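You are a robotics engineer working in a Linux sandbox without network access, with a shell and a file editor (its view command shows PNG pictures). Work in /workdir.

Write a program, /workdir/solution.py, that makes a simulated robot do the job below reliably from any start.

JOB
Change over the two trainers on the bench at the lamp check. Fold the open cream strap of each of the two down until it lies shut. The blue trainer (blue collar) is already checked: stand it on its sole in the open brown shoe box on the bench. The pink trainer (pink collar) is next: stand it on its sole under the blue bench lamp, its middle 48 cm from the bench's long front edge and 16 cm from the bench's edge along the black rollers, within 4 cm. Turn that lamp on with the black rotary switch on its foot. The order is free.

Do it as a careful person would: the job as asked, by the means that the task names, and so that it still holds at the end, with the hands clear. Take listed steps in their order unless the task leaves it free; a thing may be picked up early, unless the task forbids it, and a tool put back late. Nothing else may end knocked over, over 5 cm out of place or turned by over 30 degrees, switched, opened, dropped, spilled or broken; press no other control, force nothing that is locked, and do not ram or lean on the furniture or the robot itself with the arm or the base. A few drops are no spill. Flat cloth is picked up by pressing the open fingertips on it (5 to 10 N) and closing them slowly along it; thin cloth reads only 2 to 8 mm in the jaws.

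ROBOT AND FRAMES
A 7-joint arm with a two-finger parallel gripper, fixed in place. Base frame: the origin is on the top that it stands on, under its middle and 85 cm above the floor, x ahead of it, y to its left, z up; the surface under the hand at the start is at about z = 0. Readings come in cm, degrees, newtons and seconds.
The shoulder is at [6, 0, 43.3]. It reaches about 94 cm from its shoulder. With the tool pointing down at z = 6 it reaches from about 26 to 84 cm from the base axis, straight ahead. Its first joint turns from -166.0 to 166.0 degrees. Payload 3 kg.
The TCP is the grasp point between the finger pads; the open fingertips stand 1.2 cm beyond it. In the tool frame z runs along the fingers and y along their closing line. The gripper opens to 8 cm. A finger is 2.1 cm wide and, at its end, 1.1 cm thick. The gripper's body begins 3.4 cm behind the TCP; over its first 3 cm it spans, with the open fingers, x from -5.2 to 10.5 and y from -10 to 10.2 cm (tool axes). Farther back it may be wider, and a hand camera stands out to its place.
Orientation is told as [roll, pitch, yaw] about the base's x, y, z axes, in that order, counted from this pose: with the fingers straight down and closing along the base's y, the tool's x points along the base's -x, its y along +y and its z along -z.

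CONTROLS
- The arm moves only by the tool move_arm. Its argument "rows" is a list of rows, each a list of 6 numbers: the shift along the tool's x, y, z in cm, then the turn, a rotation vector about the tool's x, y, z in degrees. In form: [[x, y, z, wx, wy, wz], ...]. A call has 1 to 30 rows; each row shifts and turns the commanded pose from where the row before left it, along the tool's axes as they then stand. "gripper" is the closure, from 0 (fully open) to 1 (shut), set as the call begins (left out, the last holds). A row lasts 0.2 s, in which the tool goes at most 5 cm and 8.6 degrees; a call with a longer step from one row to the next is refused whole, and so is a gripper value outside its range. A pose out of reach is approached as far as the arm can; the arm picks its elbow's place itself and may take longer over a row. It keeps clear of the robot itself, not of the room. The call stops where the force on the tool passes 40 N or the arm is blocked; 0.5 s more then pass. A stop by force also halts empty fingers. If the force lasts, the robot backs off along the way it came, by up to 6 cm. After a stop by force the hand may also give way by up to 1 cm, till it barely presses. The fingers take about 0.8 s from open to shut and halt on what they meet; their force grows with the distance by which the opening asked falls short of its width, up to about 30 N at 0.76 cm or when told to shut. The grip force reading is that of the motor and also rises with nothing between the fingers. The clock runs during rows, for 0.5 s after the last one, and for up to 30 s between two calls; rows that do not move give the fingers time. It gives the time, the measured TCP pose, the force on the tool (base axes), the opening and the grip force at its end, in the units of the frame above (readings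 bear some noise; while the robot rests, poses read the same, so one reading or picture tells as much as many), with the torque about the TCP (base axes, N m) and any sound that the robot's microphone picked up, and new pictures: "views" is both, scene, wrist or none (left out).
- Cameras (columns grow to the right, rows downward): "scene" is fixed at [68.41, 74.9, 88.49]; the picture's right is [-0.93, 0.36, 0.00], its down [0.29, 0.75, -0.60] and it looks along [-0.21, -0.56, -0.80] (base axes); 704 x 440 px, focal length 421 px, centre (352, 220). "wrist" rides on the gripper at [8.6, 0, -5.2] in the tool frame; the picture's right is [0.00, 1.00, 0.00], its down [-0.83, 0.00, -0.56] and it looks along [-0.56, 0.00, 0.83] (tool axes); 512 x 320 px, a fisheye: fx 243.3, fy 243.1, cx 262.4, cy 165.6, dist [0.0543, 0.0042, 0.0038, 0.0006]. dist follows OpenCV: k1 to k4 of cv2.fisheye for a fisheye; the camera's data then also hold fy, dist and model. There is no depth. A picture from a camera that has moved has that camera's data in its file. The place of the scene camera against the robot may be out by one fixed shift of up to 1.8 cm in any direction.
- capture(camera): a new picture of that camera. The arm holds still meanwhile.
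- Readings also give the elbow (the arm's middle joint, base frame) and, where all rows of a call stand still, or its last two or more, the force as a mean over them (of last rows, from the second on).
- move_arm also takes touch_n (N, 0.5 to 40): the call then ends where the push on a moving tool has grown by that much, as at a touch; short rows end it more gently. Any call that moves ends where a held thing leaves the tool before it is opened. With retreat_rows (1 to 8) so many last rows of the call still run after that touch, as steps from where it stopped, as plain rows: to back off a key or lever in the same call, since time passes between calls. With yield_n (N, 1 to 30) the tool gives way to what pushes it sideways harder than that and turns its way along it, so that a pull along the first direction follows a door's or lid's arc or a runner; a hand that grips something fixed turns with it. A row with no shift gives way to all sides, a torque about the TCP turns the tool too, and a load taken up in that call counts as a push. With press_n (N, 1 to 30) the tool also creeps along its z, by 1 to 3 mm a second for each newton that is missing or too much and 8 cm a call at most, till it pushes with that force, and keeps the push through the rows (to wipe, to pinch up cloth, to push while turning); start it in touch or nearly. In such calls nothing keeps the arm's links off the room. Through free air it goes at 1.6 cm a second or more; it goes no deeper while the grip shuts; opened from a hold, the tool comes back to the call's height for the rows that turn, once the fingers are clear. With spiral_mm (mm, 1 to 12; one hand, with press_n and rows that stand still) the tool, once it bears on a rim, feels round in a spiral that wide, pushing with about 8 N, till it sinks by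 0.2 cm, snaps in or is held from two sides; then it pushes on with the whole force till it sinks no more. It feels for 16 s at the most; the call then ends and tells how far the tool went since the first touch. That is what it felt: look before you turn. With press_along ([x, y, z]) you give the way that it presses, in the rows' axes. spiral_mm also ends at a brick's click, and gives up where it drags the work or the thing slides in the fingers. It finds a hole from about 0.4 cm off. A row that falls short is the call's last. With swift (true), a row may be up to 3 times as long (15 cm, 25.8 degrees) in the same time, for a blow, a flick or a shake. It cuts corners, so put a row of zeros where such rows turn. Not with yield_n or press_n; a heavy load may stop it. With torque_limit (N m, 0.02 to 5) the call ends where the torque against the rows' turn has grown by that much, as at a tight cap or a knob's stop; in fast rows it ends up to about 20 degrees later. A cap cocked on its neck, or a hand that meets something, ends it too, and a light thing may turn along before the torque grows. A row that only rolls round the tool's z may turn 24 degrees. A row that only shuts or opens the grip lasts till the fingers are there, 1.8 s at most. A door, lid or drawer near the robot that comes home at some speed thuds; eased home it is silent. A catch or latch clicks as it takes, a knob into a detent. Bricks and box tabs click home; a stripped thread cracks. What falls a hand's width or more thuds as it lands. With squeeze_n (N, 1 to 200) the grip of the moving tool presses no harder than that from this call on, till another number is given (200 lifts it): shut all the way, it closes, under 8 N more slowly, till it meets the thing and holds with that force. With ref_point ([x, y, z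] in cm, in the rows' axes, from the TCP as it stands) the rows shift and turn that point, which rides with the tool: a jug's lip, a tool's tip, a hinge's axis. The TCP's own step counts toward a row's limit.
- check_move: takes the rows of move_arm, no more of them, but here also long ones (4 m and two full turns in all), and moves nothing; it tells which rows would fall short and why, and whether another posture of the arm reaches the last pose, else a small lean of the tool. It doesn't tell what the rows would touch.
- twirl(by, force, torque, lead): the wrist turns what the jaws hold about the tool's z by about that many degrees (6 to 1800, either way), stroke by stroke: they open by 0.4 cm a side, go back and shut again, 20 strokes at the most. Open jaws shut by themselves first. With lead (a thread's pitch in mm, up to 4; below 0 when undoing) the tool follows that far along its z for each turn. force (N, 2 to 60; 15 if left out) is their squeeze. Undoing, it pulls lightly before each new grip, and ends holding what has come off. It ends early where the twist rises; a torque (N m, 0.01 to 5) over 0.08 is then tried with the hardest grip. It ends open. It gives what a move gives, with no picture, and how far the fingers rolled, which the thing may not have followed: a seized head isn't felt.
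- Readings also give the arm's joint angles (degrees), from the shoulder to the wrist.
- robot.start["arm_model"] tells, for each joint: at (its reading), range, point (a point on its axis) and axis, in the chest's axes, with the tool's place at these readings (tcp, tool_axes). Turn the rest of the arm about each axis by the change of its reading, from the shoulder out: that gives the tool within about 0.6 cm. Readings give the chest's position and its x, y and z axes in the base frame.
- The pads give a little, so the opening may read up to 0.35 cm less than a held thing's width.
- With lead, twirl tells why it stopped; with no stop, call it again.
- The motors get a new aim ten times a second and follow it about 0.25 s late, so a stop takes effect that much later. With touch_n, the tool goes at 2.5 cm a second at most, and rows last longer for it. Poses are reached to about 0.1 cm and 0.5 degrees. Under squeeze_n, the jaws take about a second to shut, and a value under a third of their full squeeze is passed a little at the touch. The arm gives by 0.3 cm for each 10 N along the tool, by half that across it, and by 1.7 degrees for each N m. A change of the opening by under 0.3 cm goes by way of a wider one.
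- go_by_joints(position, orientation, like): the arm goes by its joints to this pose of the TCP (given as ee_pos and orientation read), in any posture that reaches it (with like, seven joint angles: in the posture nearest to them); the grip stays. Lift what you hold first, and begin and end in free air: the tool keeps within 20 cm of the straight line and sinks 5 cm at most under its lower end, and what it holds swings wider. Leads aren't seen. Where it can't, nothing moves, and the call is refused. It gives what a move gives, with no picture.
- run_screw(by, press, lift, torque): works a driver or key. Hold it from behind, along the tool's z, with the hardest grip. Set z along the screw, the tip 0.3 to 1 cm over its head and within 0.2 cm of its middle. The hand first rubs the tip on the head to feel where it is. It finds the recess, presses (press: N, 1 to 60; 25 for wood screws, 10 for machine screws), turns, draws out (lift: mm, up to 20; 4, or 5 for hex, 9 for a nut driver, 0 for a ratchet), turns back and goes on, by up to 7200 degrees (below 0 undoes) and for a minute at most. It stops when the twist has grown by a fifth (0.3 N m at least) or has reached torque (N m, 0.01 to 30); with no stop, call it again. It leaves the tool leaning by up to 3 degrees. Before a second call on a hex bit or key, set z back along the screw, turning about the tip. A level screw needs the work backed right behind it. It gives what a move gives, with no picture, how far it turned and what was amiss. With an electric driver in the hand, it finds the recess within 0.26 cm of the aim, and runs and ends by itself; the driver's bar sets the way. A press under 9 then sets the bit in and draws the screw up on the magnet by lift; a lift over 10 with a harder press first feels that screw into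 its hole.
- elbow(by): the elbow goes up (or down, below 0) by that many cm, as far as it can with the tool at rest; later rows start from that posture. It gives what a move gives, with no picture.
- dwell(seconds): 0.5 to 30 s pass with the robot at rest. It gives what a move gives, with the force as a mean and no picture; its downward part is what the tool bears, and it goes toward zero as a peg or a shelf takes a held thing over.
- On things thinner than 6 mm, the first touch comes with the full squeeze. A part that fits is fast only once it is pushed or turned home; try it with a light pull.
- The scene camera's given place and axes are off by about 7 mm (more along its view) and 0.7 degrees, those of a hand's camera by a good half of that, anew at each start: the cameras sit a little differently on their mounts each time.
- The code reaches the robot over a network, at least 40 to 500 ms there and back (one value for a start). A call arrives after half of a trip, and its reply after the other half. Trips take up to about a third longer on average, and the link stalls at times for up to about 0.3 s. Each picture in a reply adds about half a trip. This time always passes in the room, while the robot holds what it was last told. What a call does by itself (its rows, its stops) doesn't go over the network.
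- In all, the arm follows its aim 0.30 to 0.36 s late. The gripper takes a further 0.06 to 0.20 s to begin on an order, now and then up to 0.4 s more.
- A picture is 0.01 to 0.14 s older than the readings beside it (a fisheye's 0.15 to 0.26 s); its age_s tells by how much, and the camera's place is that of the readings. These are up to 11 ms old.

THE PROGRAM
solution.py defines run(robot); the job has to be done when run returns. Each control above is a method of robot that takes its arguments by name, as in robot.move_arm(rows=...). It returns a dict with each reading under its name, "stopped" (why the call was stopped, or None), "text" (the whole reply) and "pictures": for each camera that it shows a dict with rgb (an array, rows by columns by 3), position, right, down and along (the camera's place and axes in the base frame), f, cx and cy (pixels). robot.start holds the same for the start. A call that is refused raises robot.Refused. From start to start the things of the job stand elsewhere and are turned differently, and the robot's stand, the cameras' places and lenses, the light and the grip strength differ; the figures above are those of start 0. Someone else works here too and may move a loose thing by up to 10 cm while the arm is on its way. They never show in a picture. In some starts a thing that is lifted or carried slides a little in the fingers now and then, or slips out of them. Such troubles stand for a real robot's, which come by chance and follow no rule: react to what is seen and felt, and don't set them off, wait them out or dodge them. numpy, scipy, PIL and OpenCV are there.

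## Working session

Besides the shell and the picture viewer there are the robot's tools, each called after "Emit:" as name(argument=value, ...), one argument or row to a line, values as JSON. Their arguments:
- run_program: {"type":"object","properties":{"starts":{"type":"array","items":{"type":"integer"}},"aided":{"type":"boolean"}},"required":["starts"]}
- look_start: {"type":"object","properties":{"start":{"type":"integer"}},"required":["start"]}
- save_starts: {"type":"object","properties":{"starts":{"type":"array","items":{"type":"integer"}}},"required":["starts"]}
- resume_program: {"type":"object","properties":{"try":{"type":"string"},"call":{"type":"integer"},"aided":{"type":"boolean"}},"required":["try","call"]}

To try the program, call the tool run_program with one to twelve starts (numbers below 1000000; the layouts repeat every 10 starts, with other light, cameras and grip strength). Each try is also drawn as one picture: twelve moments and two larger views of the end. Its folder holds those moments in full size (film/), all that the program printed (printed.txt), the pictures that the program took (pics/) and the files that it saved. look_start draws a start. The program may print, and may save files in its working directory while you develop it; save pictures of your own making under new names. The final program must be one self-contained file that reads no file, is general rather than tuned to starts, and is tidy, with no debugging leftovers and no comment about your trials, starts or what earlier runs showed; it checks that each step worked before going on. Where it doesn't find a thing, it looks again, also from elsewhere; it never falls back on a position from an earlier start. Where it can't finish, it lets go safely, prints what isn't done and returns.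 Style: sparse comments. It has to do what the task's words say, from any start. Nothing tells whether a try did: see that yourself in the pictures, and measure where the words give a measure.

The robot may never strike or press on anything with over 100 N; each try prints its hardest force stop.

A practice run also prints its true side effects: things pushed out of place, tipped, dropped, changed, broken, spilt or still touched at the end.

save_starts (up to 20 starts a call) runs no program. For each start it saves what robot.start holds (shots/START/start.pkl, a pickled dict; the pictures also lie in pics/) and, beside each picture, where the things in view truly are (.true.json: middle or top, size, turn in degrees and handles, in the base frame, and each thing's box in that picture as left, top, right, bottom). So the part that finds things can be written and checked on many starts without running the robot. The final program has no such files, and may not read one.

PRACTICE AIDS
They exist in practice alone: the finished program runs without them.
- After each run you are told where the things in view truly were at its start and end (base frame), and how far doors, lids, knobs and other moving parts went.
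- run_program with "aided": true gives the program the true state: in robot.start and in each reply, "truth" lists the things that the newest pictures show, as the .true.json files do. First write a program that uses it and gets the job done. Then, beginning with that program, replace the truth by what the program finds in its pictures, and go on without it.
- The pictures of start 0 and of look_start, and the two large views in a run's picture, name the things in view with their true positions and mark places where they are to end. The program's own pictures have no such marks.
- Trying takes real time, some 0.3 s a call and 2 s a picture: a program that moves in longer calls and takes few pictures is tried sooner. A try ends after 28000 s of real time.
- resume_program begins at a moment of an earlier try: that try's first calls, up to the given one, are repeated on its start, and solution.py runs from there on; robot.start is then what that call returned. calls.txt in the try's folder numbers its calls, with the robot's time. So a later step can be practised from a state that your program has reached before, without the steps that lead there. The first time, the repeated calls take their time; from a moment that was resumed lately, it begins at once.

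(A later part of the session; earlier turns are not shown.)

Emit:
run_program(
  starts=[29,31,32,33,34,38,24,21,22,23],
  aided=true,
)

```text
start 29: the program ran to its end; ended at 676 s after 399 calls; force stops 0; side effects: none; picture: runs/026_start29/film.png
truly, at the start (base frame, cm): hook-and-loop strap middle [38.6, 33.8, 9.6], turned to 110.1 degrees (shut 0.0, open 120.0); left trainer middle [32.5, 30.6, 6.6], turned 122.0 degrees; box top [33.9, 69.5, 0.5], turned -92.0 degrees; hook-and-loop strap middle [6.5, 58.2, 9.6], turned to 110.1 degrees (shut 0.0, open 120.0); left trainer middle [6.1, 51.3, 6.6], turned -178.0 degrees; bench lamp switch middle [51.6, 7.8, 4.3], turned to 0.0 degrees (shut 0.0, open 60.0); conveyor speed switch middle [38.9, 58.8, 34.0], turned to 0.0 degrees (shut 0.0, open 60.0); ledge lamp switch middle [38.9, 58.8, 42.5], turned to 60.0 degrees (shut 0.0, open 60.0); conveyor stop button middle [44.0, 63.9, 34.0], slid to -0.0 (shut 0.0, open 0.4); heater switch middle [44.0, 63.9, 42.5], turned to 60.0 degrees (shut 0.0, open 60.0)
truly, at the end (base frame, cm): hook-and-loop strap middle [28.4, 39.5, 9.4], turned to -0.0 degrees (shut 0.0, open 120.0); left trainer middle [28.5, 38.8, 6.6], turned -77.0 degrees; hook-and-loop strap middle [7.0, 50.8, 9.4], turned to -0.0 degrees (shut 0.0, open 120.0); left trainer middle [6.3, 50.9, 6.6], turned -179.0 degrees; bench UV spot top [36.8, 22.6, 0.0], turned -135.0 degrees; bench lamp switch middle [51.6, 7.8, 4.3], turned to 60.0 degrees (shut 0.0, open 60.0); conveyor speed switch middle [38.9, 58.8, 34.0], turned to 0.0 degrees (shut 0.0, open 60.0); ledge lamp switch middle [38.9, 58.8, 42.5], turned to 60.0 degrees (shut 0.0, open 60.0);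 conveyor stop button middle [44.0, 63.9, 34.0], slid to -0.0 (shut 0.0, open 0.4); heater switch middle [44.0, 63.9, 42.5], turned to 60.0 degrees (shut 0.0, open 60.0); conveyor start button middle [49.1, 69.0, 34.0], slid to -0.0 (shut 0.0, open 0.4); shoe box middle [34.1, 70.3, 7.6], turned -93.0 degrees; main switch middle [49.1, 69.0, 42.5], turned to 60.0 degrees (shut 0.0, open 60.0); lid middle [56.9, 17.3, 14.4], turned -135.0 degrees; conveyor roller middle [54.1, 30.2, -1.7], turned to 0.0 degrees (shut 0.0, open 360.0); outfeed curtain strip middle [58.6, 65.3, 11.2], turned to -0.0 degrees (shut 0.0, open 80.0)
truly, parts that move: hook-and-loop strap turns from 0 (shut) to 120 (open) degrees: 110.1 at the start, 110.1 to 110.1 on the way, 110.1 at the end; hook-and-loop strap turns from 0 (shut) to 120 (open) degrees: 110.1 at the start, 110.1 to 110.1 on the way, 110.1 at the end; bench lamp switch turns from 0 (shut) to 60 (open) degrees: 0 at the start, 0 to 60 on the way, 60 at the end; conveyor speed switch turns from 0 (shut) to 60 (open) degrees: 0 at the start, 0 to 0 on the way, 0 at the end; ledge lamp switch turns from 0 (shut) to 60 (open) degrees: 60 at the start, 60 to 60 on the way, 60 at the end; conveyor stop button slides from 0 (shut) to 4 (open) mm: -0 at the start, -0 to -0 on the way, -0 at the end; heater switch turns from 0 (shut) to 60 (open) degrees: 60 at the start, 60 to 60 on the way, 60 at the end; conveyor start button slides from 0 (shut) to 4 (open) mm: -0 at the start, -0 to -0 on the way, -0 at the end
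the blue trainer slipped out of the fingers
the blue trainer was not where it had been
the blue trainer met something on its way down
Not done: stand the blue trainer in the box
Not done: stand the pink trainer under the lamp

start 31: the program ran to its end; ended at 248 s after 148 calls; force stops 0; side effects: none; picture: runs/026_start31/film.png
truly, at the start (base frame, cm): hook-and-loop strap middle [33.0, 34.5, 9.6], turned to 110.1 degrees (shut 0.0, open 120.0); left trainer middle [33.4, 27.6, 6.6], turned -172.0 degrees; box top [33.7, 69.4, 0.5], turned 22.0 degrees; hook-and-loop strap middle [18.5, 53.5, 9.6], turned to 110.1 degrees (shut 0.0, open 120.0); left trainer middle [15.5, 47.2, 6.6], turned 159.0 degrees; bench UV spot top [36.8, 22.6, 0.0], turned -135.0 degrees; bench lamp switch middle [51.6, 7.8, 4.3], turned to 0.0 degrees (shut 0.0, open 60.0); lid middle [46.7, -11.3, 14.4], turned -135.0 degrees; lid middle [56.9, 17.3, 14.4], turned -135.0 degrees; cleaner spray bottle trigger middle [33.9, -18.3, 18.0], turned to -0.0 degrees (shut 0.0, open 20.0); cement cup middle [38.2, -2.8, 2.5], turned -135.0 degrees; cement bottle middle [46.7, -11.3, 7.4], turned -135.0 degrees; water bottle middle [56.9, 17.3, 7.4], turned -135.0 degrees; glue syringe middle [24.3, -4.2, 1.1], turned -131.0 degrees; cleaner spray bottle middle [36.1, -20.5, 11.2], turned -45.0 degrees; crepe rubber block middle [30.1, -10.2, 1.1], turned -123.0 degrees
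truly, at the end (base frame, cm): hook-and-loop strap middle [33.1, 69.2, 9.9], turned to -0.0 degrees (shut 0.0, open 120.0); left trainer middle [33.8, 69.4, 7.1], turned 22.0 degrees; hook-and-loop strap middle [35.1, 25.3, 9.4], turned to -0.0 degrees (shut 0.0, open 120.0); left trainer middle [35.0, 24.6, 6.6], turned -90.0 degrees; bench lamp switch middle [51.6, 7.8, 4.3], turned to 59.9 degrees (shut 0.0, open 60.0); conveyor speed switch middle [38.9, 58.8, 34.0], turned to 0.0 degrees (shut 0.0, open 60.0); ledge lamp switch middle [38.9, 58.8, 42.5], turned to 60.0 degrees (shut 0.0, open 60.0); lid middle [56.9, 17.3, 14.4], turned -135.0 degrees; conveyor stop button middle [44.0, 63.9, 34.0], slid to -0.0 (shut 0.0, open 0.4); conveyor roller middle [54.1, 30.2, -1.7], turned to 0.0 degrees (shut 0.0, open 360.0); water bottle middle [56.9, 17.3, 7.4], turned -135.0 degrees; heater switch middle [44.0, 63.9, 42.5], turned to 60.0 degrees (shut 0.0, open 60.0); conveyor roller middle [57.7, 33.8, -1.7], turned to 0.0 degrees (shut 0.0, open 360.0); conveyor start button middle [49.1, 69.0, 34.0], slid to -0.0 (shut 0.0, open 0.4); shoe box middle [33.7, 69.5, 7.6], turned 22.0 degrees; conveyor roller middle [61.2, 37.4, -1.7], turned to 0.0 degrees (shut 0.0, open 360.0)
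truly, parts that move: hook-and-loop strap turns from 0 (shut) to 120 (open) degrees: 110.1 at the start, 110.1 to 110.1 on the way, 110.1 at the end; hook-and-loop strap turns from 0 (shut) to 120 (open) degrees: 110.1 at the start, 110.1 to 110.1 on the way, 110.1 at the end; bench lamp switch turns from 0 (shut) to 60 (open) degrees: 0 at the start, 0 to 59.9 on the way, 59.9 at the end; cleaner spray bottle trigger turns from 0 (shut) to 20 (open) degrees: -0 at the start, -0 to -0 on the way, -0 at the end; ledge lamp switch turns from 0 (shut) to 60 (open) degrees: 60 at the start, 60 to 60 on the way, 60 at the end; conveyor speed switch turns from 0 (shut) to 60 (open) degrees: 0 at the start, 0 to 0 on the way, 0 at the end; heater switch turns from 0 (shut) to 60 (open) degrees: 60 at the start, 60 to 60 on the way, 60 at the end; conveyor stop button slides from 0 (shut) to 4 (open) mm: -0 at the start, -0 to -0 on the way, -0 at the end

start 32: the program ran to its end; ended at 249 s after 145 calls; force stops 0; side effects: none; picture: runs/026_start32/film.png
truly, at the start (base frame, cm): hook-and-loop strap middle [36.3, 16.4, 9.6], turned to 110.1 degrees (shut 0.0, open 120.0); left trainer middle [34.0, 22.9, 6.6], turned 24.0 degrees; box top [35.1, 72.4, 0.4], turned 41.0 degrees; hook-and-loop strap middle [19.0, 54.4, 9.6], turned to 110.1 degrees (shut 0.0, open 120.0); left trainer middle [15.6, 48.4, 6.6], turned 155.0 degrees; bench lamp switch middle [51.6, 7.8, 4.3], turned to 0.0 degrees (shut 0.0, open 60.0); lid middle [56.9, 17.3, 14.4], turned -135.0 degrees; conveyor speed switch middle [38.9, 58.8, 34.0], turned to 0.0 degrees (shut 0.0, open 60.0); glue syringe middle [24.3, -4.2, 1.1], turned -131.0 degrees; ledge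 lamp switch middle [38.9, 58.8, 42.5], turned to 60.0 degrees (shut 0.0, open 60.0); cement cup middle [38.2, -2.8, 2.5], turned -135.0 degrees; water bottle middle [56.9, 17.3, 7.4], turned -135.0 degrees; lid middle [46.7, -11.3, 14.4], turned -135.0 degrees; cleaner spray bottle trigger middle [33.9, -18.3, 18.0], turned to -0.0 degrees (shut 0.0, open 20.0); crepe rubber block middle [30.1, -10.2, 1.1], turned -123.0 degrees
truly, at the end (base frame, cm): hook-and-loop strap middle [35.3, 70.6, 9.8], turned to -0.0 degrees (shut 0.0, open 120.0); left trainer middle [36.0, 70.7, 7.0], turned 18.0 degrees; box top [34.9, 72.2, 0.4], turned 41.0 degrees; hook-and-loop strap middle [34.9, 24.7, 9.4], turned to -0.0 degrees (shut 0.0, open 120.0); left trainer middle [34.8, 24.0, 6.6], turned -89.0 degrees; bench lamp switch middle [51.6, 7.8, 4.3], turned to 60.0 degrees (shut 0.0, open 60.0); conveyor speed switch middle [38.9, 58.8, 34.0], turned to 0.0 degrees (shut 0.0, open 60.0); ledge lamp switch middle [38.9, 58.8, 42.5], turned to 60.0 degrees (shut 0.0, open 60.0); lid middle [56.9, 17.3, 14.4], turned -135.0 degrees; conveyor stop button middle [44.0, 63.9, 34.0], slid to -0.0 (shut 0.0, open 0.4); conveyor roller middle [54.1, 30.2, -1.7], turned to 0.0 degrees (shut 0.0, open 360.0); water bottle middle [56.9, 17.3, 7.4], turned -135.0 degrees; heater switch middle [44.0, 63.9, 42.5], turned to 60.0 degrees (shut 0.0, open 60.0); conveyor roller middle [57.7, 33.8, -1.7], turned to 0.0 degrees (shut 0.0, open 360.0); conveyor roller middle [61.2, 37.4, -1.7], turned to 0.0 degrees (shut 0.0, open 360.0); conveyor start button middle [49.1, 69.0, 34.0], slid to -0.0 (shut 0.0, open 0.4)
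truly, parts that move: hook-and-loop strap turns from 0 (shut) to 120 (open) degrees: 110.1 at the start, 110.1 to 110.1 on the way, 110.1 at the end; hook-and-loop strap turns from 0 (shut) to 120 (open) degrees: 110.1 at the start, 7.4 to 110.1 on the way, 7.4 at the end; bench lamp switch turns from 0 (shut) to 60 (open) degrees: 0 at the start, 0 to 60 on the way, 60 at the end; conveyor speed switch turns from 0 (shut) to 60 (open) degrees: 0 at the start, 0 to 0 on the way, 0 at the end; ledge lamp switch turns from 0 (shut) to 60 (open) degrees: 60 at the start, 60 to 60 on the way, 60 at the end; cleaner spray bottle trigger turns from 0 (shut) to 20 (open) degrees: -0 at the start, -0 to -0 on the way, -0 at the end; conveyor stop button slides from 0 (shut) to 4 (open) mm: -0 at the start, -0 to -0 on the way, -0 at the end; heater switch turns from 0 (shut) to 60 (open) degrees: 60 at the start, 60 to 60 on the way, 60 at the end

start 33: the program ran to its end; ended at 391 s after 173 calls; force stops 0; side effects: none; picture: runs/026_start33/film.png
truly, at the start (base frame, cm): hook-and-loop strap middle [40.8, -13.1, 9.6], turned to 110.1 degrees (shut 0.0, open 120.0); left trainer middle [43.2, -6.6, 6.6], turned -16.0 degrees; box top [74.5, 26.9, 0.5], turned -56.0 degrees; hook-and-loop strap middle [40.5, 35.0, 9.6], turned to 110.1 degrees (shut 0.0, open 120.0); left trainer middle [39.9, 28.1, 6.6], turned 180.0 degrees; bench lamp switch middle [42.0, -31.0, 4.3], turned to 0.0 degrees (shut 0.0, open 60.0); conveyor speed switch middle [69.1, 14.0, 34.0], turned to 0.0 degrees (shut 0.0, open 60.0); ledge lamp switch middle [69.1, 14.0, 42.5], turned to 60.0 degrees (shut 0.0, open 60.0); lid middle [52.5, -28.0, 14.4],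 turned 180.0 degrees; conveyor stop button middle [76.3, 14.0, 34.0], slid to -0.0 (shut 0.0, open 0.4); heater switch middle [76.3, 14.0, 42.5], turned to 60.0 degrees (shut 0.0, open 60.0); water bottle middle [52.5, -28.0, 7.4], turned 180.0 degrees; conveyor roller middle [59.6, -16.9, -1.7], turned to 0.0 degrees (shut 0.0, open 360.0); conveyor start button middle [83.5, 14.0, 34.0], slid to -0.0 (shut 0.0, open 0.4); conveyor roller middle [64.6, -16.9, -1.7], turned to 0.0 degrees (shut 0.0, open 360.0); main switch middle [83.5, 14.0, 42.5], turned to 60.0 degrees (shut 0.0, open 60.0)
truly, at the end (base frame, cm): hook-and-loop strap middle [74.5, 26.7, 9.9], turned to -0.0 degrees (shut 0.0, open 120.0); left trainer middle [74.8, 26.0, 7.1], turned -56.0 degrees; hook-and-loop strap middle [42.4, -6.8, 9.4], turned to -0.0 degrees (shut 0.0, open 120.0); left trainer middle [41.8, -7.2, 6.6], turned -135.0 degrees; bench lamp switch middle [42.0, -31.0, 4.3], turned to 60.0 degrees (shut 0.0, open 60.0); conveyor speed switch middle [69.1, 14.0, 34.0], turned to 0.0 degrees (shut 0.0, open 60.0); ledge lamp switch middle [69.1, 14.0, 42.5], turned to 60.0 degrees (shut 0.0, open 60.0); lid middle [52.5, -28.0, 14.4], turned 180.0 degrees; conveyor stop button middle [76.3, 14.0, 34.0], slid to -0.0 (shut 0.0, open 0.4); conveyor roller middle [59.6, -16.9, -1.7], turned to 0.0 degrees (shut 0.0, open 360.0); water bottle middle [52.5, -28.0, 7.4], turned 180.0 degrees; heater switch middle [76.3, 14.0, 42.5], turned to 60.0 degrees (shut 0.0, open 60.0); conveyor roller middle [64.6, -16.9, -1.7], turned to 0.0 degrees (shut 0.0, open 360.0); conveyor start button middle [83.5, 14.0, 34.0], slid to -0.0 (shut 0.0, open 0.4); conveyor roller middle [69.7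, -16.9, -1.7], turned to 0.0 degrees (shut 0.0, open 360.0); main switch middle [83.5, 14.0, 42.5], turned to 60.0 degrees (shut 0.0, open 60.0)
truly, parts that move: hook-and-loop strap turns from 0 (shut) to 120 (open) degrees: 110.1 at the start, 110.1 to 110.1 on the way, 110.1 at the end; hook-and-loop strap turns from 0 (shut) to 120 (open) degrees: 110.1 at the start, 110.1 to 110.1 on the way, 110.1 at the end; bench lamp switch turns from 0 (shut) to 60 (open) degrees: 0 at the start, 0 to 60 on the way, 60 at the end; conveyor speed switch turns from 0 (shut) to 60 (open) degrees: 0 at the start, 0 to 0 on the way, 0 at the end; ledge lamp switch turns from 0 (shut) to 60 (open) degrees: 60 at the start, 60 to 60 on the way, 60 at the end; conveyor stop button slides from 0 (shut) to 4 (open) mm: -0 at the start, -0 to -0 on the way, -0 at the end; heater switch turns from 0 (shut) to 60 (open) degrees: 60 at the start, 60 to 60 on the way, 60 at the end; conveyor roller turns from 0 (shut) to 360 (open) degrees: 0 at the start, 0 to 0 on the way, 0 at the end
the lamp did not come on

start 34: the program ran to its end; ended at 349 s after 175 calls; force stops 0; side effects: none; picture: runs/026_start34/film.png
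truly, at the start (base frame, cm): hook-and-loop strap middle [24.9, -31.8, 9.6], turned to 110.1 degrees (shut 0.0, open 120.0); left trainer middle [19.6, -36.3, 6.6], turned 135.0 degrees; box top [67.8, -30.2, 0.4], turned 129.0 degrees; hook-and-loop strap middle [45.3, -17.7, 9.6], turned to 110.1 degrees (shut 0.0, open 120.0); left trainer middle [43.9, -10.9, 6.6], turned 17.0 degrees; bench UV spot top [19.1, -33.2, 0.0], turned 135.0 degrees; bench lamp switch middle [4.3, -48.1, 4.3], turned to 0.0 degrees (shut 0.0, open 60.0); lid middle [13.8, -53.4, 14.4], turned 135.0 degrees; water bottle middle [13.8, -53.4, 7.4], turned 135.0 degrees; scrap tin middle [4.2, -62.9, 3.0], turned 135.0 degrees; conveyor roller middle [26.6, -50.5, -1.7], turned to 0.0 degrees (shut 0.0, open 360.0); cement crumb middle [6.2, -63.1, 0.9], turned 135.0 degrees; cement crumb middle [4.1, -61.1, 0.9], turned 149.0 degrees; conveyor roller middle [30.2, -54.1, -1.7], turned to 0.0 degrees (shut 0.0, open 360.0); cement crumb middle [4.4, -64.9, 0.9], turned 163.0 degrees; cement crumb middle [2.3, -62.9, 0.9], turned 177.0 degrees
truly, at the end (base frame, cm): hook-and-loop strap middle [66.6, -29.9, 9.8], turned to -0.0 degrees (shut 0.0, open 120.0); left trainer middle [66.8, -30.6, 7.0], turned -64.0 degrees; hook-and-loop strap middle [20.9, -32.0, 9.4], turned to -0.0 degrees (shut 0.0, open 120.0); left trainer middle [20.4, -31.6, 6.6], turned 151.0 degrees; bench lamp switch middle [4.3, -48.1, 4.3], turned to 60.0 degrees (shut 0.0, open 60.0); conveyor speed switch middle [55.2, -35.4, 34.0], turned to 0.0 degrees (shut 0.0, open 60.0); ledge lamp switch middle [55.2, -35.4, 42.5], turned to 60.0 degrees (shut 0.0, open 60.0); lid middle [13.8, -53.4, 14.4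], turned 135.0 degrees; conveyor stop button middle [60.3, -40.5, 34.0], slid to -0.0 (shut 0.0, open 0.4); conveyor roller middle [26.6, -50.5, -1.7], turned to 0.0 degrees (shut 0.0, open 360.0); water bottle middle [13.8, -53.4, 7.4], turned 135.0 degrees; heater switch middle [60.3, -40.5, 42.5], turned to 60.0 degrees (shut 0.0, open 60.0); conveyor roller middle [30.2, -54.1, -1.7], turned to 0.0 degrees (shut 0.0, open 360.0); conveyor roller middle [33.8, -57.7, -1.7], turned to 0.0 degrees (shut 0.0, open 360.0); conveyor start button middle [65.4, -45.6, 34.0], slid to -0.0 (shut 0.0, open 0.4); cement cup middle [-6.4, -34.6, 2.5], turned 135.0 degrees
truly, parts that move: hook-and-loop strap turns from 0 (shut) to 120 (open) degrees: 110.1 at the start, 110.1 to 110.1 on the way, 110.1 at the end; hook-and-loop strap turns from 0 (shut) to 120 (open) degrees: 110.1 at the start, 110.1 to 110.1 on the way, 110.1 at the end; bench lamp switch turns from 0 (shut) to 60 (open) degrees: 0 at the start, 0 to 60 on the way, 60 at the end; conveyor roller turns from 0 (shut) to 360 (open) degrees: 0 at the start, 0 to 0 on the way, 0 at the end; conveyor roller turns from 0 (shut) to 360 (open) degrees: 0 at the start, 0 to 0 on the way, 0 at the end; ledge lamp switch turns from 0 (shut) to 60 (open) degrees: 60 at the start, 60 to 60 on the way, 60 at the end; conveyor speed switch turns from 0 (shut) to 60 (open) degrees: 0 at the start, 0 to 0 on the way, 0 at the end; heater switch turns from 0 (shut) to 60 (open) degrees: 60 at the start, 60 to 60 on the way, 60 at the end

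start 38: the program ran to its end; ended at 222 s after 115 calls; force stops 1, the hardest at 40 N; side effects: none; picture: runs/026_start38/film.png
truly, at the start (base frame, cm): hook-and-loop strap middle [26.9, 43.6, 9.6], turned to 110.1 degrees (shut 0.0, open 120.0); left trainer middle [32.3, 39.4, 6.6], turned -123.0 degrees; hook-and-loop strap middle [11.4, 54.3, 9.6], turned to 110.1 degrees (shut 0.0, open 120.0); left trainer middle [16.0, 59.4, 6.6], turned -37.0 degrees; bench UV spot top [40.3, 26.2, 0.0], turned -135.0 degrees; bench lamp switch middle [55.1, 11.3, 4.3], turned to 0.0 degrees (shut 0.0, open 60.0); lid middle [60.5, 20.9, 14.4], turned -135.0 degrees; water bottle middle [60.5, 20.9, 7.4], turned -135.0 degrees; scrap tin middle [70.0, 11.3, 3.0], turned -135.0 degrees; cement crumb middle [70.2, 13.2, 0.9], turned -135.0 degrees; cement crumb middle [68.2, 11.2, 0.9], turned -121.0 degrees; cement crumb middle [72.0, 11.5, 0.9], turned -107.0 degrees; cement crumb middle [69.9, 9.4, 0.9], turned -93.0 degrees; lid middle [50.2, -7.8, 14.4], turned -135.0 degrees; conveyor roller middle [57.6, 33.7, -1.7], turned to 0.0 degrees (shut 0.0, open 360.0); outfeed curtain strip middle [85.5, 45.5, 11.2], turned to -0.0 degrees (shut 0.0, open 80.0)
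truly, at the end (base frame, cm): hook-and-loop strap middle [33.3, 71.5, 9.8], turned to -0.0 degrees (shut 0.0, open 120.0); left trainer middle [33.9, 72.0, 7.0], turned 45.0 degrees; hook-and-loop strap middle [38.4, 27.8, 9.4], turned to 0.0 degrees (shut 0.0, open 120.0); left trainer middle [38.3, 27.1, 6.6], turned -90.0 degrees; bench lamp switch middle [55.1, 11.3, 4.3], turned to 60.0 degrees (shut 0.0, open 60.0); conveyor speed switch middle [42.5, 62.3, 34.0], turned to 0.0 degrees (shut 0.0, open 60.0); ledge lamp switch middle [42.5, 62.3, 42.5], turned to 60.0 degrees (shut 0.0, open 60.0); lid middle [60.5, 20.9, 14.4], turned -135.0 degrees; conveyor stop button middle [47.6, 67.4, 34.0], slid to -0.0 (shut 0.0, open 0.4); conveyor roller middle [57.6, 33.7, -1.7], turned to 0.0 degrees (shut 0.0, open 360.0); water bottle middle [60.5, 20.9, 7.4], turned -135.0 degrees; heater switch middle [47.6, 67.4, 42.5], turned to 60.0 degrees (shut 0.0, open 60.0); conveyor roller middle [61.2, 37.3, -1.7], turned to 0.0 degrees (shut 0.0, open 360.0); shoe box middle [34.1, 72.2, 7.5], turned -135.0 degrees; conveyor roller middle [64.8, 40.9, -1.7], turned to 0.0 degrees (shut 0.0, open 360.0); conveyor start button middle [52.7, 72.5, 34.0], slid to -0.0 (shut 0.0, open 0.4)
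truly, parts that move: hook-and-loop strap turns from 0 (shut) to 120 (open) degrees: 110.1 at the start, 110.1 to 110.1 on the way, 110.1 at the end; hook-and-loop strap turns from 0 (shut) to 120 (open) degrees: 110.1 at the start, 110.1 to 110.1 on the way, 110.1 at the end; bench lamp switch turns from 0 (shut) to 60 (open) degrees: 0 at the start, 0 to 60 on the way, 60 at the end; conveyor roller turns from 0 (shut) to 360 (open) degrees: 0 at the start, 0 to 0 on the way, 0 at the end; outfeed curtain strip turns from 0 (shut) to 80 (open) degrees: -0 at the start, -0 to -0 on the way, -0 at the end; ledge lamp switch turns from 0 (shut) to 60 (open) degrees: 60 at the start, 60 to 60 on the way, 60 at the end; conveyor speed switch turns from 0 (shut) to 60 (open) degrees: 0 at the start, 0 to 0 on the way, 0 at the end; heater switch turns from 0 (shut) to 60 (open) degrees: 60 at the start, 60 to 60 on the way, 60 at the end

start 24: the program ran to its end; ended at 327 s after 173 calls; force stops 0; side effects: none; picture: runs/026_start24/film.png
truly, at the start (base frame, cm): hook-and-loop strap middle [24.9, -31.8, 9.6], turned to 110.1 degrees (shut 0.0, open 120.0); left trainer middle [19.6, -36.3, 6.6], turned 135.0 degrees; box top [67.8, -30.2, 0.4], turned 129.0 degrees; hook-and-loop strap middle [45.3, -17.7, 9.6], turned to 110.1 degrees (shut 0.0, open 120.0); left trainer middle [43.9, -10.9, 6.6], turned 17.0 degrees; bench UV spot top [19.1, -33.2, 0.0], turned 135.0 degrees; bench lamp switch middle [4.3, -48.1, 4.3], turned to 0.0 degrees (shut 0.0, open 60.0); lid middle [13.8, -53.4, 14.4], turned 135.0 degrees; water bottle middle [13.8, -53.4, 7.4], turned 135.0 degrees; conveyor speed switch middle [55.2, -35.4, 34.0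], turned to 0.0 degrees (shut 0.0, open 60.0); ledge lamp switch middle [55.2, -35.4, 42.5], turned to 60.0 degrees (shut 0.0, open 60.0); conveyor roller middle [26.6, -50.5, -1.7], turned to 0.0 degrees (shut 0.0, open 360.0); conveyor roller middle [30.2, -54.1, -1.7], turned to 0.0 degrees (shut 0.0, open 360.0); conveyor stop button middle [60.3, -40.5, 34.0], slid to -0.0 (shut 0.0, open 0.4); outfeed curtain strip middle [46.2, -70.6, 11.2], turned to -0.0 degrees (shut 0.0, open 80.0); heater switch middle [60.3, -40.5, 42.5], turned to 60.0 degrees (shut 0.0, open 60.0)
truly, at the end (base frame, cm): hook-and-loop strap middle [66.7, -30.5, 9.8], turned to -0.0 degrees (shut 0.0, open 120.0); left trainer middle [66.2, -30.0, 7.0], turned 141.0 degrees; hook-and-loop strap middle [21.1, -31.9, 9.4], turned to -0.0 degrees (shut 0.0, open 120.0); left trainer middle [20.5, -31.5, 6.6], turned 150.0 degrees; bench lamp switch middle [4.3, -48.1, 4.3], turned to 60.0 degrees (shut 0.0, open 60.0); conveyor speed switch middle [55.2, -35.4, 34.0], turned to 0.0 degrees (shut 0.0, open 60.0); ledge lamp switch middle [55.2, -35.4, 42.5], turned to 60.0 degrees (shut 0.0, open 60.0); lid middle [13.8, -53.4, 14.4], turned 135.0 degrees; conveyor stop button middle [60.3, -40.5, 34.0], slid to -0.0 (shut 0.0, open 0.4); conveyor roller middle [26.6, -50.5, -1.7], turned to 0.0 degrees (shut 0.0, open 360.0); water bottle middle [13.8, -53.4, 7.4], turned 135.0 degrees; heater switch middle [60.3, -40.5, 42.5], turned to 60.0 degrees (shut 0.0, open 60.0); conveyor roller middle [30.2, -54.1, -1.7], turned to 0.0 degrees (shut 0.0, open 360.0); conveyor roller middle [33.8, -57.7, -1.7], turned to 0.0 degrees (shut 0.0, open 360.0); conveyor start button middle [65.4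, -45.6, 34.0], slid to -0.0 (shut 0.0, open 0.4); shoe box middle [67.5, -29.8, 7.5], turned 129.0 degrees
truly, parts that move: hook-and-loop strap turns from 0 (shut) to 120 (open) degrees: 110.1 at the start, 110.1 to 110.1 on the way, 110.1 at the end; hook-and-loop strap turns from 0 (shut) to 120 (open) degrees: 110.1 at the start, 110.1 to 110.1 on the way, 110.1 at the end; bench lamp switch turns from 0 (shut) to 60 (open) degrees: 0 at the start, 0 to 60 on the way, 60 at the end; conveyor speed switch turns from 0 (shut) to 60 (open) degrees: 0 at the start, 0 to 0 on the way, 0 at the end; ledge lamp switch turns from 0 (shut) to 60 (open) degrees: 60 at the start, 60 to 60 on the way, 60 at the end; conveyor roller turns from 0 (shut) to 360 (open) degrees: 0 at the start, 0 to 0 on the way, 0 at the end; conveyor roller turns from 0 (shut) to 360 (open) degrees: 0 at the start, 0 to 0 on the way, 0 at the end; conveyor stop button slides from 0 (shut) to 4 (open) mm: -0 at the start, -0 to -0 on the way, -0 at the end
the arm was stopped on its way

start 21: the program ran to its end; ended at 275 s after 157 calls; force stops 0; side effects: none; picture: runs/026_start21/film.png
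truly, at the start (base frame, cm): hook-and-loop strap middle [33.0, 34.5, 9.6], turned to 110.1 degrees (shut 0.0, open 120.0); left trainer middle [33.4, 27.6, 6.6], turned -172.0 degrees; box top [33.7, 69.4, 0.5], turned 22.0 degrees; hook-and-loop strap middle [18.5, 53.5, 9.6], turned to 110.1 degrees (shut 0.0, open 120.0); left trainer middle [15.5, 47.2, 6.6], turned 159.0 degrees; bench UV spot top [36.8, 22.6, 0.0], turned -135.0 degrees; bench lamp switch middle [51.6, 7.8, 4.3], turned to 0.0 degrees (shut 0.0, open 60.0); lid middle [56.9, 17.3, 14.4], turned -135.0 degrees; water bottle middle [56.9, 17.3, 7.4], turned -135.0 degrees; scrap tin middle [66.5, 7.8, 3.0], turned -135.0 degrees; cement crumb middle [66.7, 9.7, 0.9], turned -135.0 degrees; cement crumb middle [64.6, 7.6, 0.9], turned -121.0 degrees; cement crumb middle [68.4, 7.9, 0.9], turned -107.0 degrees; cement crumb middle [66.4, 5.9, 0.9], turned -93.0 degrees; conveyor roller middle [54.1, 30.2, -1.7], turned to 0.0 degrees (shut 0.0, open 360.0); outfeed curtain strip middle [82.0, 42.0, 11.2], turned to -0.0 degrees (shut 0.0, open 80.0)
truly, at the end (base frame, cm): hook-and-loop strap middle [33.2, 69.4, 9.9], turned to -0.0 degrees (shut 0.0, open 120.0); left trainer middle [33.9, 69.5, 7.1], turned 21.0 degrees; hook-and-loop strap middle [34.9, 24.3, 9.4], turned to -0.0 degrees (shut 0.0, open 120.0); left trainer middle [34.8, 23.6, 6.6], turned -90.0 degrees; bench lamp switch middle [51.6, 7.8, 4.3], turned to 60.0 degrees (shut 0.0, open 60.0); conveyor speed switch middle [38.9, 58.8, 34.0], turned to 0.0 degrees (shut 0.0, open 60.0); ledge lamp switch middle [38.9, 58.8, 42.5], turned to 60.0 degrees (shut 0.0, open 60.0); lid middle [56.9, 17.3, 14.4], turned -135.0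 degrees; conveyor stop button middle [44.0, 63.9, 34.0], slid to -0.0 (shut 0.0, open 0.4); conveyor roller middle [54.1, 30.2, -1.7], turned to 0.0 degrees (shut 0.0, open 360.0); water bottle middle [56.9, 17.3, 7.4], turned -135.0 degrees; heater switch middle [44.0, 63.9, 42.5], turned to 60.0 degrees (shut 0.0, open 60.0); conveyor roller middle [57.7, 33.8, -1.7], turned to 0.0 degrees (shut 0.0, open 360.0); conveyor roller middle [61.2, 37.3, -1.7], turned to 0.0 degrees (shut 0.0, open 360.0); shoe box middle [33.5, 69.1, 7.6], turned 21.0 degrees; conveyor start button middle [49.1, 69.0, 34.0], slid to -0.0 (shut 0.0, open 0.4)
truly, parts that move: hook-and-loop strap turns from 0 (shut) to 120 (open) degrees: 110.1 at the start, 110.1 to 110.1 on the way, 110.1 at the end; hook-and-loop strap turns from 0 (shut) to 120 (open) degrees: 110.1 at the start, 10.6 to 110.1 on the way, 10.6 at the end; bench lamp switch turns from 0 (shut) to 60 (open) degrees: 0 at the start, 0 to 60 on the way, 60 at the end; conveyor roller turns from 0 (shut) to 360 (open) degrees: 0 at the start, 0 to 0 on the way, 0 at the end; outfeed curtain strip turns from 0 (shut) to 80 (open) degrees: -0 at the start, -0 to -0 on the way, -0 at the end; outfeed curtain strip turns from 0 (shut) to 80 (open) degrees: -0 at the start, -0 to -0 on the way, -0 at the end; outfeed curtain strip turns from 0 (shut) to 80 (open) degrees: -0 at the start, -0 to -0 on the way, -0 at the end; outfeed curtain strip turns from 0 (shut) to 80 (open) degrees: -0 at the start, -0 to -0 on the way, -0 at the end

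start 22: the program ran to its end; ended at 737 s after 419 calls; force stops 0; side effects: none; picture: runs/026_start22/film.png
truly, at the start (base frame, cm): hook-and-loop strap middle [36.3, 16.4, 9.6], turned to 110.1 degrees (shut 0.0, open 120.0); left trainer middle [34.0, 22.9, 6.6], turned 24.0 degrees; hook-and-loop strap middle [19.0, 54.4, 9.6], turned to 110.1 degrees (shut 0.0, open 120.0); left trainer middle [15.6, 48.4, 6.6], turned 155.0 degrees; bench lamp switch middle [51.6, 7.8, 4.3], turned to 0.0 degrees (shut 0.0, open 60.0); conveyor speed switch middle [38.9, 58.8, 34.0], turned to 0.0 degrees (shut 0.0, open 60.0); ledge lamp switch middle [38.9, 58.8, 42.5], turned to 60.0 degrees (shut 0.0, open 60.0); conveyor stop button middle [44.0, 63.9, 34.0], slid to -0.0 (shut 0.0, open 0.4); heater switch middle [44.0, 63.9, 42.5], turned to 60.0 degrees (shut 0.0, open 60.0)
truly, at the end (base frame, cm): hook-and-loop strap middle [4.5, 40.5, 9.4], turned to -0.0 degrees (shut 0.0, open 120.0); left trainer middle [3.9, 40.8, 6.6], turned 166.0 degrees; hook-and-loop strap middle [16.1, 47.9, 9.4], turned to -0.0 degrees (shut 0.0, open 120.0); left trainer middle [15.5, 48.2, 6.6], turned 156.0 degrees; bench UV spot top [36.8, 22.6, 0.0], turned -135.0 degrees; bench lamp switch middle [51.6, 7.8, 4.3], turned to 59.9 degrees (shut 0.0, open 60.0); conveyor speed switch middle [38.9, 58.8, 34.0], turned to 0.0 degrees (shut 0.0, open 60.0); ledge lamp switch middle [38.9, 58.8, 42.5], turned to 60.0 degrees (shut 0.0, open 60.0); conveyor stop button middle [44.0, 63.9, 34.0], slid to -0.0 (shut 0.0, open 0.4)
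truly, parts that move: hook-and-loop strap turns from 0 (shut) to 120 (open) degrees: 110.1 at the start, 110.1 to 110.1 on the way, 110.1 at the end; hook-and-loop strap turns from 0 (shut) to 120 (open) degrees: 110.1 at the start, 10.6 to 110.1 on the way, 10.6 at the end; bench lamp switch turns from 0 (shut) to 60 (open) degrees: 0 at the start, 0 to 59.9 on the way, 59.9 at the end; conveyor speed switch turns from 0 (shut) to 60 (open) degrees: 0 at the start, 0 to 0 on the way, 0 at the end; ledge lamp switch turns from 0 (shut) to 60 (open) degrees: 60 at the start, 60 to 60 on the way, 60 at the end; conveyor stop button slides from 0 (shut) to 4 (open) mm: -0 at the start, -0 to -0 on the way, -0 at the end; heater switch turns from 0 (shut) to 60 (open) degrees: 60 at the start, 60 to 60 on the way, 60 at the end; conveyor start button slides from 0 (shut) to 4 (open) mm: -0 at the start, -0 to -0 on the way, -0 at the end
the finger met something beside the switch
Not done: stand the blue trainer in the box
Not done: stand the pink trainer under the lamp

start 23: the program ran to its end; ended at 277 s after 146 calls; force stops 0; side effects: none; picture: runs/026_start23/film.png
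truly, at the start (base frame, cm): hook-and-loop strap middle [40.8, -13.1, 9.6], turned to 110.1 degrees (shut 0.0, open 120.0); left trainer middle [43.2, -6.6, 6.6], turned -16.0 degrees; box top [74.5, 26.9, 0.5], turned -56.0 degrees; hook-and-loop strap middle [40.5, 35.0, 9.6], turned to 110.1 degrees (shut 0.0, open 120.0); left trainer middle [39.9, 28.1, 6.6], turned 180.0 degrees; bench lamp switch middle [42.0, -31.0, 4.3], turned to 0.0 degrees (shut 0.0, open 60.0); conveyor speed switch middle [69.1, 14.0, 34.0], turned to 0.0 degrees (shut 0.0, open 60.0); ledge lamp switch middle [69.1, 14.0, 42.5], turned to 60.0 degrees (shut 0.0, open 60.0); conveyor stop button middle [76.3, 14.0, 34.0], slid to -0.0 (shut 0.0, open 0.4); heater switch middle [76.3, 14.0, 42.5], turned to 60.0 degrees (shut 0.0, open 60.0); lid middle [52.5, -28.0, 14.4], turned 180.0 degrees; conveyor start button middle [83.5, 14.0, 34.0], slid to -0.0 (shut 0.0, open 0.4); main switch middle [83.5, 14.0, 42.5], turned to 60.0 degrees (shut 0.0, open 60.0); water bottle middle [52.5, -28.0, 7.4], turned 180.0 degrees; conveyor roller middle [59.6, -16.9, -1.7], turned to 0.0 degrees (shut 0.0, open 360.0); conveyor roller middle [64.6, -16.9, -1.7], turned to 0.0 degrees (shut 0.0, open 360.0)
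truly, at the end (base frame, cm): hook-and-loop strap middle [74.0, 27.3, 9.9], turned to -0.0 degrees (shut 0.0, open 120.0); left trainer middle [74.3, 26.6, 7.1], turned -55.0 degrees; hook-and-loop strap middle [42.2, -7.5, 9.4], turned to -0.0 degrees (shut 0.0, open 120.0); left trainer middle [41.6, -7.9, 6.6], turned -134.0 degrees; bench lamp switch middle [42.0, -31.0, 4.3], turned to 60.0 degrees (shut 0.0, open 60.0); conveyor speed switch middle [69.1, 14.0, 34.0], turned to 0.0 degrees (shut 0.0, open 60.0); ledge lamp switch middle [69.1, 14.0, 42.5], turned to 60.0 degrees (shut 0.0, open 60.0); lid middle [52.5, -28.0, 14.4], turned 180.0 degrees; conveyor stop button middle [76.3, 14.0, 34.0], slid to -0.0 (shut 0.0, open 0.4); conveyor roller middle [59.6, -16.9, -1.7], turned to 0.0 degrees (shut 0.0, open 360.0); water bottle middle [52.5, -28.0, 7.4], turned 180.0 degrees; heater switch middle [76.3, 14.0, 42.5], turned to 60.0 degrees (shut 0.0, open 60.0); conveyor roller middle [64.6, -16.9, -1.7], turned to 0.0 degrees (shut 0.0, open 360.0); conveyor roller middle [69.7, -16.9, -1.7], turned to 0.0 degrees (shut 0.0, open 360.0); conveyor start button middle [83.5, 14.0, 34.0], slid to -0.0 (shut 0.0, open 0.4); main switch middle [83.5, 14.0, 42.5], turned to 60.0 degrees (shut 0.0, open 60.0)
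truly, parts that move: hook-and-loop strap turns from 0 (shut) to 120 (open) degrees: 110.1 at the start, 110.1 to 110.1 on the way, 110.1 at the end; hook-and-loop strap turns from 0 (shut) to 120 (open) degrees: 110.1 at the start, 110.1 to 110.1 on the way, 110.1 at the end; bench lamp switch turns from 0 (shut) to 60 (open) degrees: 0 at the start, 0 to 60 on the way, 60 at the end; conveyor speed switch turns from 0 (shut) to 60 (open) degrees: 0 at the start, 0 to 0 on the way, 0 at the end; ledge lamp switch turns from 0 (shut) to 60 (open) degrees: 60 at the start, 60 to 60 on the way, 60 at the end; conveyor stop button slides from 0 (shut) to 4 (open) mm: -0 at the start, -0 to -0 on the way, -0 at the end; heater switch turns from 0 (shut) to 60 (open) degrees: 60 at the start, 60 to 60 on the way, 60 at the end; conveyor start button slides from 0 (shut) to 4 (open) mm: -0 at the start, -0 to -0 on the way, -0 at the end
the blue trainer was not where it had been
```

```bash
cd /workdir; cat > dev/brief <<'E'
#!/bin/bash
# short log: no plain swings, looks reduced to blue/pink
/workdir/dev/lg $1 400 | grep -v "go_b n0 .* w[0-9.]* *$" | sed -E 's/ \| box (scene|-).*//; s/ \| (blue|pink) (scene|-)[^|]*//g; s/array//g; s/ +/ /g; s/ -?0\. ?\]/]/g' | cut -c1-${2:-190}
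E
chmod +x dev/brief; dev/brief 026_start22 | grep -v "move n" | head -120
```

```text
 look | blue wrist [-17.2 -47.9] -22 t0 s0.66 E0.5/-1/t0 | pink wrist [-12.3 -17.1] 109 t0 s0.66 E0.3/-1/t0 | box wrist [ 18.4 -13.8] -4 t0 s0.43
SURVEY
 look | blue wrist [-17.3 -48.] -22 t0 s0.74 E0.4/-1/t0 | pink wrist [-12.3 -17.1] 110 t0 s0.75 E0.2/-0/t0 | box wrist [ 18.4 -14.] -4 t0 s0.48 E0.3/-0/t0
FOLD blue
REACH_FOR blue aside
 look | blue wrist [-17.4 -48.] -22 t0 s0.70 E0.4/-1/t0 | pink wrist [-12.3 -17.4] 110 t0 s0.53 E0.2/0/t0
 grasp (([-6. , 0. , 9.1]), ([ 0.2, -0. , -1. ]), (4.8, 6.6)) cpu13
PICK blue
 look | blue HELD [-18.5 -47.3 1.2] -23 t8 E0.4/-1/t7
SET_DOWN aside
 look | blue HELD [-18.4 -38.1 4.1] -149 t2 E0.2/-0/t1 | pink wrist [-12.3 -17.2] 110 t0 s0.38 E0.2/-0/t0
FIND blue
 look | blue wrist [-18. -37.8] -150 t0 s0.74 E0.1/0/t0 | pink wrist [-12.4 -17.1] 110 t0 s0.52 E0.3/-0/t0 | box wrist [ 18.4 -14.] -4 t0 s0.35
FOLD blue
 look | blue wrist [-17.9 -37.8] -150 t0 s0.71 E0.2/-0/t0 | pink wrist [-12.2 -17.2] 110 t0 s0.60 E0.1/-0/t0
 look | blue wrist [-17.6 -38.] -150 t0 s0.67 E0.1/-0/t0 | pink wrist [-12.3 -17.3] 110 t0 s0.56 E0.1/0/t0 | box wrist [ 18.4 -14.1] -4 t0 s0.35
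FIND box
 look | blue wrist [-17.9 -38.1] -152 t0 s0.45 E0.2/-2/t0 | pink wrist [-12.3 -17.3] 109 t0 s0.62 E0.1/-1/t0 | box wrist [ 18.6 -14.1] -4 t0 s0.45 E0.1/1/t0
REACH_FOR blue box
 look | blue wrist [-17.5 -38.] -151 t0 s0.63 E0.2/-0/t0 | pink wrist [-12.3 -17.1] 111 t0 s0.61 E0.2/1/t0
 grasp (([-6. , 0. , 9.1]), ([ 0.2, -0. , -1. ]), (4.8, 6.6)) cpu3
PICK blue
 look | blue HELD [-17. -37.7 1.2] -150 t5 E0.3/0/t8 | pink wrist [-12.4 -17.2] 109 t0 s0.50 E0.3/-1/t0
SET_DOWN box
SET_DOWN aside
 look | blue HELD [-18. -38. 4.] -149 t0 E0.3/1/t3 | pink wrist [-12.2 -17.3] 111 t0 s0.45 E0.1/1/t0
FIND blue
 look | blue wrist [-18.1 -37.9] -151 t0 s0.72 E0.1/0/t0 | pink wrist [-12.4 -17.1] 110 t0 s0.51 E0.3/-0/t0 | box wrist [ 18.3 -14.1] -4 t0 s0.33
FIND box
 look | blue wrist [-18.2 -38.] -153 t0 s0.44 E0.1/-2/t0 | pink wrist [-12.4 -17.5] 112 t0 s0.56 E0.4/2/t0 | box wrist [ 18.6 -14.1] -4 t0 s0.49 E0.1/0/t0
REACH_FOR blue box
 look | blue wrist [-17.9 -37.9] -151 t0 s0.66 E0.2/-0/t0 | pink wrist [-12.3 -17.1] 110 t0 s0.45 E0.2/-0/t0
 grasp (([-6. , 0. , 9.1]), ([ 0.2, -0. , -1. ]), (4.8, 6.6)) cpu3
PICK blue
 look | blue HELD [-17.4 -37.6 1.2] -150 t5 E0.3/0/t8 | pink wrist [-12.4 -17.2] 108 t0 s0.48 E0.3/-1/t0
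SET_DOWN box
SET_DOWN aside
 look | blue HELD [-17.8 -38. 3.9] -149 t1 E0.3/1/t3 | pink wrist [-12.2 -17.3] 110 t0 s0.46 E0.1/1/t0
FIND blue
 look | blue wrist [-17.9 -37.9] -151 t0 s0.72 E0.1/-1/t0 | pink wrist [-12.4 -17.2] 110 t0 s0.51 E0.3/-0/t0 | box wrist [ 18.3 -14.1] -4 t0 s0.34
FIND box
 look | blue wrist [-18.1 -37.8] -154 t0 s0.44 E0.2/-3/t0 | pink wrist [-12.4 -17.5] 111 t0 s0.55 E0.3/1/t0 | box wrist [ 18.6 -14.] -4 t0 s0.49 E0.1/0/t0
REACH_FOR blue box
 look | blue wrist [-17.8 -37.9] -151 t0 s0.66 E0.1/-1/t0 | pink wrist [-12.4 -17.1] 109 t0 s0.45 E0.3/-1/t0
 grasp (([-6. , 0. , 9.1]), ([ 0.2, -0. , -1. ]), (4.8, 6.6)) cpu3
PICK blue
 look | blue HELD [-17.4 -37.6 1.3] -150 t4 E0.3/-0/t7 | pink wrist [-12.4 -17.2] 109 t0 s0.48 E0.3/-1/t0
SET_DOWN box
SET_DOWN aside
 look | blue HELD [-17.9 -38.1 3.9] -150 t0 E0.3/0/t3 | pink wrist [-12.3 -17.3] 110 t0 s0.46 E0.1/1/t0
FIND blue
 look | blue wrist [-18. -37.9] -151 t0 s0.72 E0.0/0/t0 | pink wrist [-12.4 -17.2] 110 t0 s0.52 E0.3/-0/t0 | box wrist [ 18.4 -14.1] -4 t0 s0.34
FIND box
 look | blue wrist [-18.2 -38.] -152 t0 s0.39 E0.2/-1/t0 | pink wrist [-12.4 -17.3] 109 t0 s0.62 E0.2/-1/t0 | box wrist [ 18.5 -14.1] -4 t0 s0.51 E0.1/0/t0
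REACH_FOR blue box
 look | blue wrist [-17.8 -37.9] -151 t0 s0.66 E0.2/-0/t0 | pink wrist [-12.3 -17.2] 110 t0 s0.45 E0.2/-0/t0
 grasp (([-6. , 0. , 9.1]), ([ 0.2, -0. , -1. ]), (4.8, 6.6)) cpu3
PICK blue
 look | blue HELD [-17.5 -37.5 1.2] -151 t4 E0.3/-0/t7 | pink wrist [-12.4 -17.2] 109 t0 s0.51 E0.2/-0/t0
SET_DOWN box
SET_DOWN aside
 look | blue HELD [-17.9 -38. 4. ] -150 t1 E0.3/0/t3 | pink wrist [-12.2 -17.3] 111 t0 s0.45 E0.1/1/t0
FIND blue
 look | blue wrist [-18. -37.8] -150 t0 s0.71 E0.1/-0/t0 | pink wrist [-12.4 -17.2] 110 t0 s0.52 E0.3/-0/t0 | box wrist [ 18.4 -14.1] -4 t0 s0.34
FOLD pink
 look | blue wrist [-17.8 -38.] -150 t0 s0.59 E0.2/-0/t0 | pink wrist [-12.2 -17.2] 110 t0 s0.63 E0.1/0/t0 | box wrist [ 18.4 -14.1] -4 t0 s0.40
 look | blue wrist [-12.4 -17.3] 110 t0 s0.43 E0.0/-1/t0 | pink wrist [-12.4 -17.3] 111 t0 s0.60 E0.0/0/t0 | box wrist [ 18.3 -13.8] -3 t0 s0.44
SWITCH_ON
 look| pink scene [-12.4 -17.3] 111 t0 s0.67 E0.0/0/t0
!! the finger met something beside the switch
 look| pink scene [-12.4 -17.3] 111 t0 s0.67 E0.0/0/t0
SWITCH_ON
 look| pink scene [-12.4 -17.3] 111 t0 s0.66 E0.0/0/t0
CHECK_LAMP
 look | blue wrist [-18.7 -38.1] -150 t0 s0.64 E0.1/-1/t0
FIND box
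 look| pink scene [-12.4 -17.3] 111 t0 s0.68 E0.0/0/t0 | box wrist [ 18.5 -14.] -4 t0 s0.55 E0.2/0/t0
REACH_FOR blue box
 look | blue wrist [-18.5 -38.] -150 t0 s0.55 E0.3/-1/t0 | pink wrist [-12.4 -17.2] 112 t0 s0.51 E0.1/1/t0 | box wrist [ 18.4 -14.] -4 t0 s0.32
 grasp (([-6. , 0. , 9.1]), ([ 0.2, -0. , -1. ]), (4.8, 6.6)) cpu3
PICK blue
 look | blue HELD [-18.4 -37.6 1.3] -150 t4 E0.3/-1/t7 | pink wrist [-12.6 -17.4] 111 t0 s0.45 E0.2/-0/t0
SET_DOWN box
SET_DOWN aside
 look | blue HELD [-17.9 -37.9 4.1] -150 t1 E0.3/-0/t4 | pink wrist [-12.3 -17.5] 111 t0 s0.47 E0.1/0/t0
FIND blue
 look | blue wrist [-17.9 -38.2] -150 t0 s0.63 E0.0/-1/t0 | pink wrist [-12.5 -17.2] 110 t0 s0.44 E0.3/-0/t0
FIND box
 look | blue wrist [-18. -38.4] -151 t0 s0.31 E0.2/-2/t0 | pink wrist [-12.5 -17.4] 110 t0 s0.66 E0.2/-1/t0 | box wrist [ 18.5 -14.1] -4 t0 s0.52 E0.1/0/t0
REACH_FOR blue box
 look | blue wrist [-17.7 -38.1] -150 t0 s0.68 E0.1/-1/t0 | pink wrist [-12.6 -17.2] 111 t0 s0.41 E0.3/-0/t0
 grasp (([-6. , 0. , 9.1]), ([ 0.2, -0. , -1. ]), (4.8, 6.6)) cpu4
PICK blue
 look | blue HELD [-17.3 -37.8 1.3] -150 t4 E0.2/-0/t7 | pink wrist [-12.6 -17.3] 110 t0 s0.46 E0.2/-1/t0
SET_DOWN box
SET_DOWN aside
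 look | blue HELD [-17.9 -34.2 4.1] 150 t2 E0.3/-1/t3 | pink wrist [-12.5 -17.] 112 t0 s0.52 E0.3/2/t0
FIND blue
 look | blue wrist [-22.5 -28.2] 148 t0 s0.69 E0.1/-1/t0 | pink wrist [-12.5 -17.3] 111 t0 s0.59 E0.1/-0/t0 | box wrist [ 18.3 -14.1] -4 t0 s0.32
FIND box
 look | blue wrist [-22.6 -28.4] 147 t0 s0.46 E0.2/-2/t0 | pink wrist [-12.4 -17.5] 111 t0 s0.56 E0.2/0/t0 | box wrist [ 18.6 -14.1] -4 t0 s0.54 E0.1/0/t0
REACH_FOR blue box
 look | blue wrist [-22.4 -28.2] 148 t0 s0.66 E0.1/-1/t0 | pink wrist [-12.3 -17.3] 111 t0 s0.57 E0.1/-0/t0
 grasp (([-5.2, 0. , 9.6]), ([ 0.3, -0. , -1. ]), (4.8, 6.6)) cpu3
PICK blue
 look | blue HELD [-21.4 -28.7 1.1] 148 t8 E0.2/-1/t8 | pink wrist [-12.3 -17.4] 111 t0 s0.45 E0.0/0/t0
SET_DOWN box
SET_DOWN aside
 look | blue HELD [-29.8 -14.1 3.8] 150 t1 E0.1/-1/t2
FIND blue
 look | blue wrist [-30.2 -13.9] 150 t0 s0.72 E0.2/-1/t0 | pink wrist [-12.5 -17.2] 110 t0 s0.58 E0.2/-1/t0
FIND box
 look| pink wrist [-12.5 -17.6] 112 t0 s0.56 E0.2/1/t0 | box wrist [ 18.6 -14.1] -4 t0 s0.54 E0.1/0/t0
REACH_FOR blue box
 look | blue wrist [-30.2 -13.9] 150 t0 s0.74 E0.1/-1/t0 | pink wrist [-12.4 -17.2] 111 t0 s0.68 E0.1/-0/t0
 grasp (([-6. , 0. , 9.1]), ([ 0.2, -0. , -1. ]), (4.8, 6.6)) cpu4
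PICK blue
 look | blue HELD [-30. -14.3 1.3] 151 t3 E0.4/1/t7 | pink wrist [-12.2 -16.9] 107 t0 s0.31 E0.5/-4/t0
SET_DOWN box
SET_DOWN aside
```

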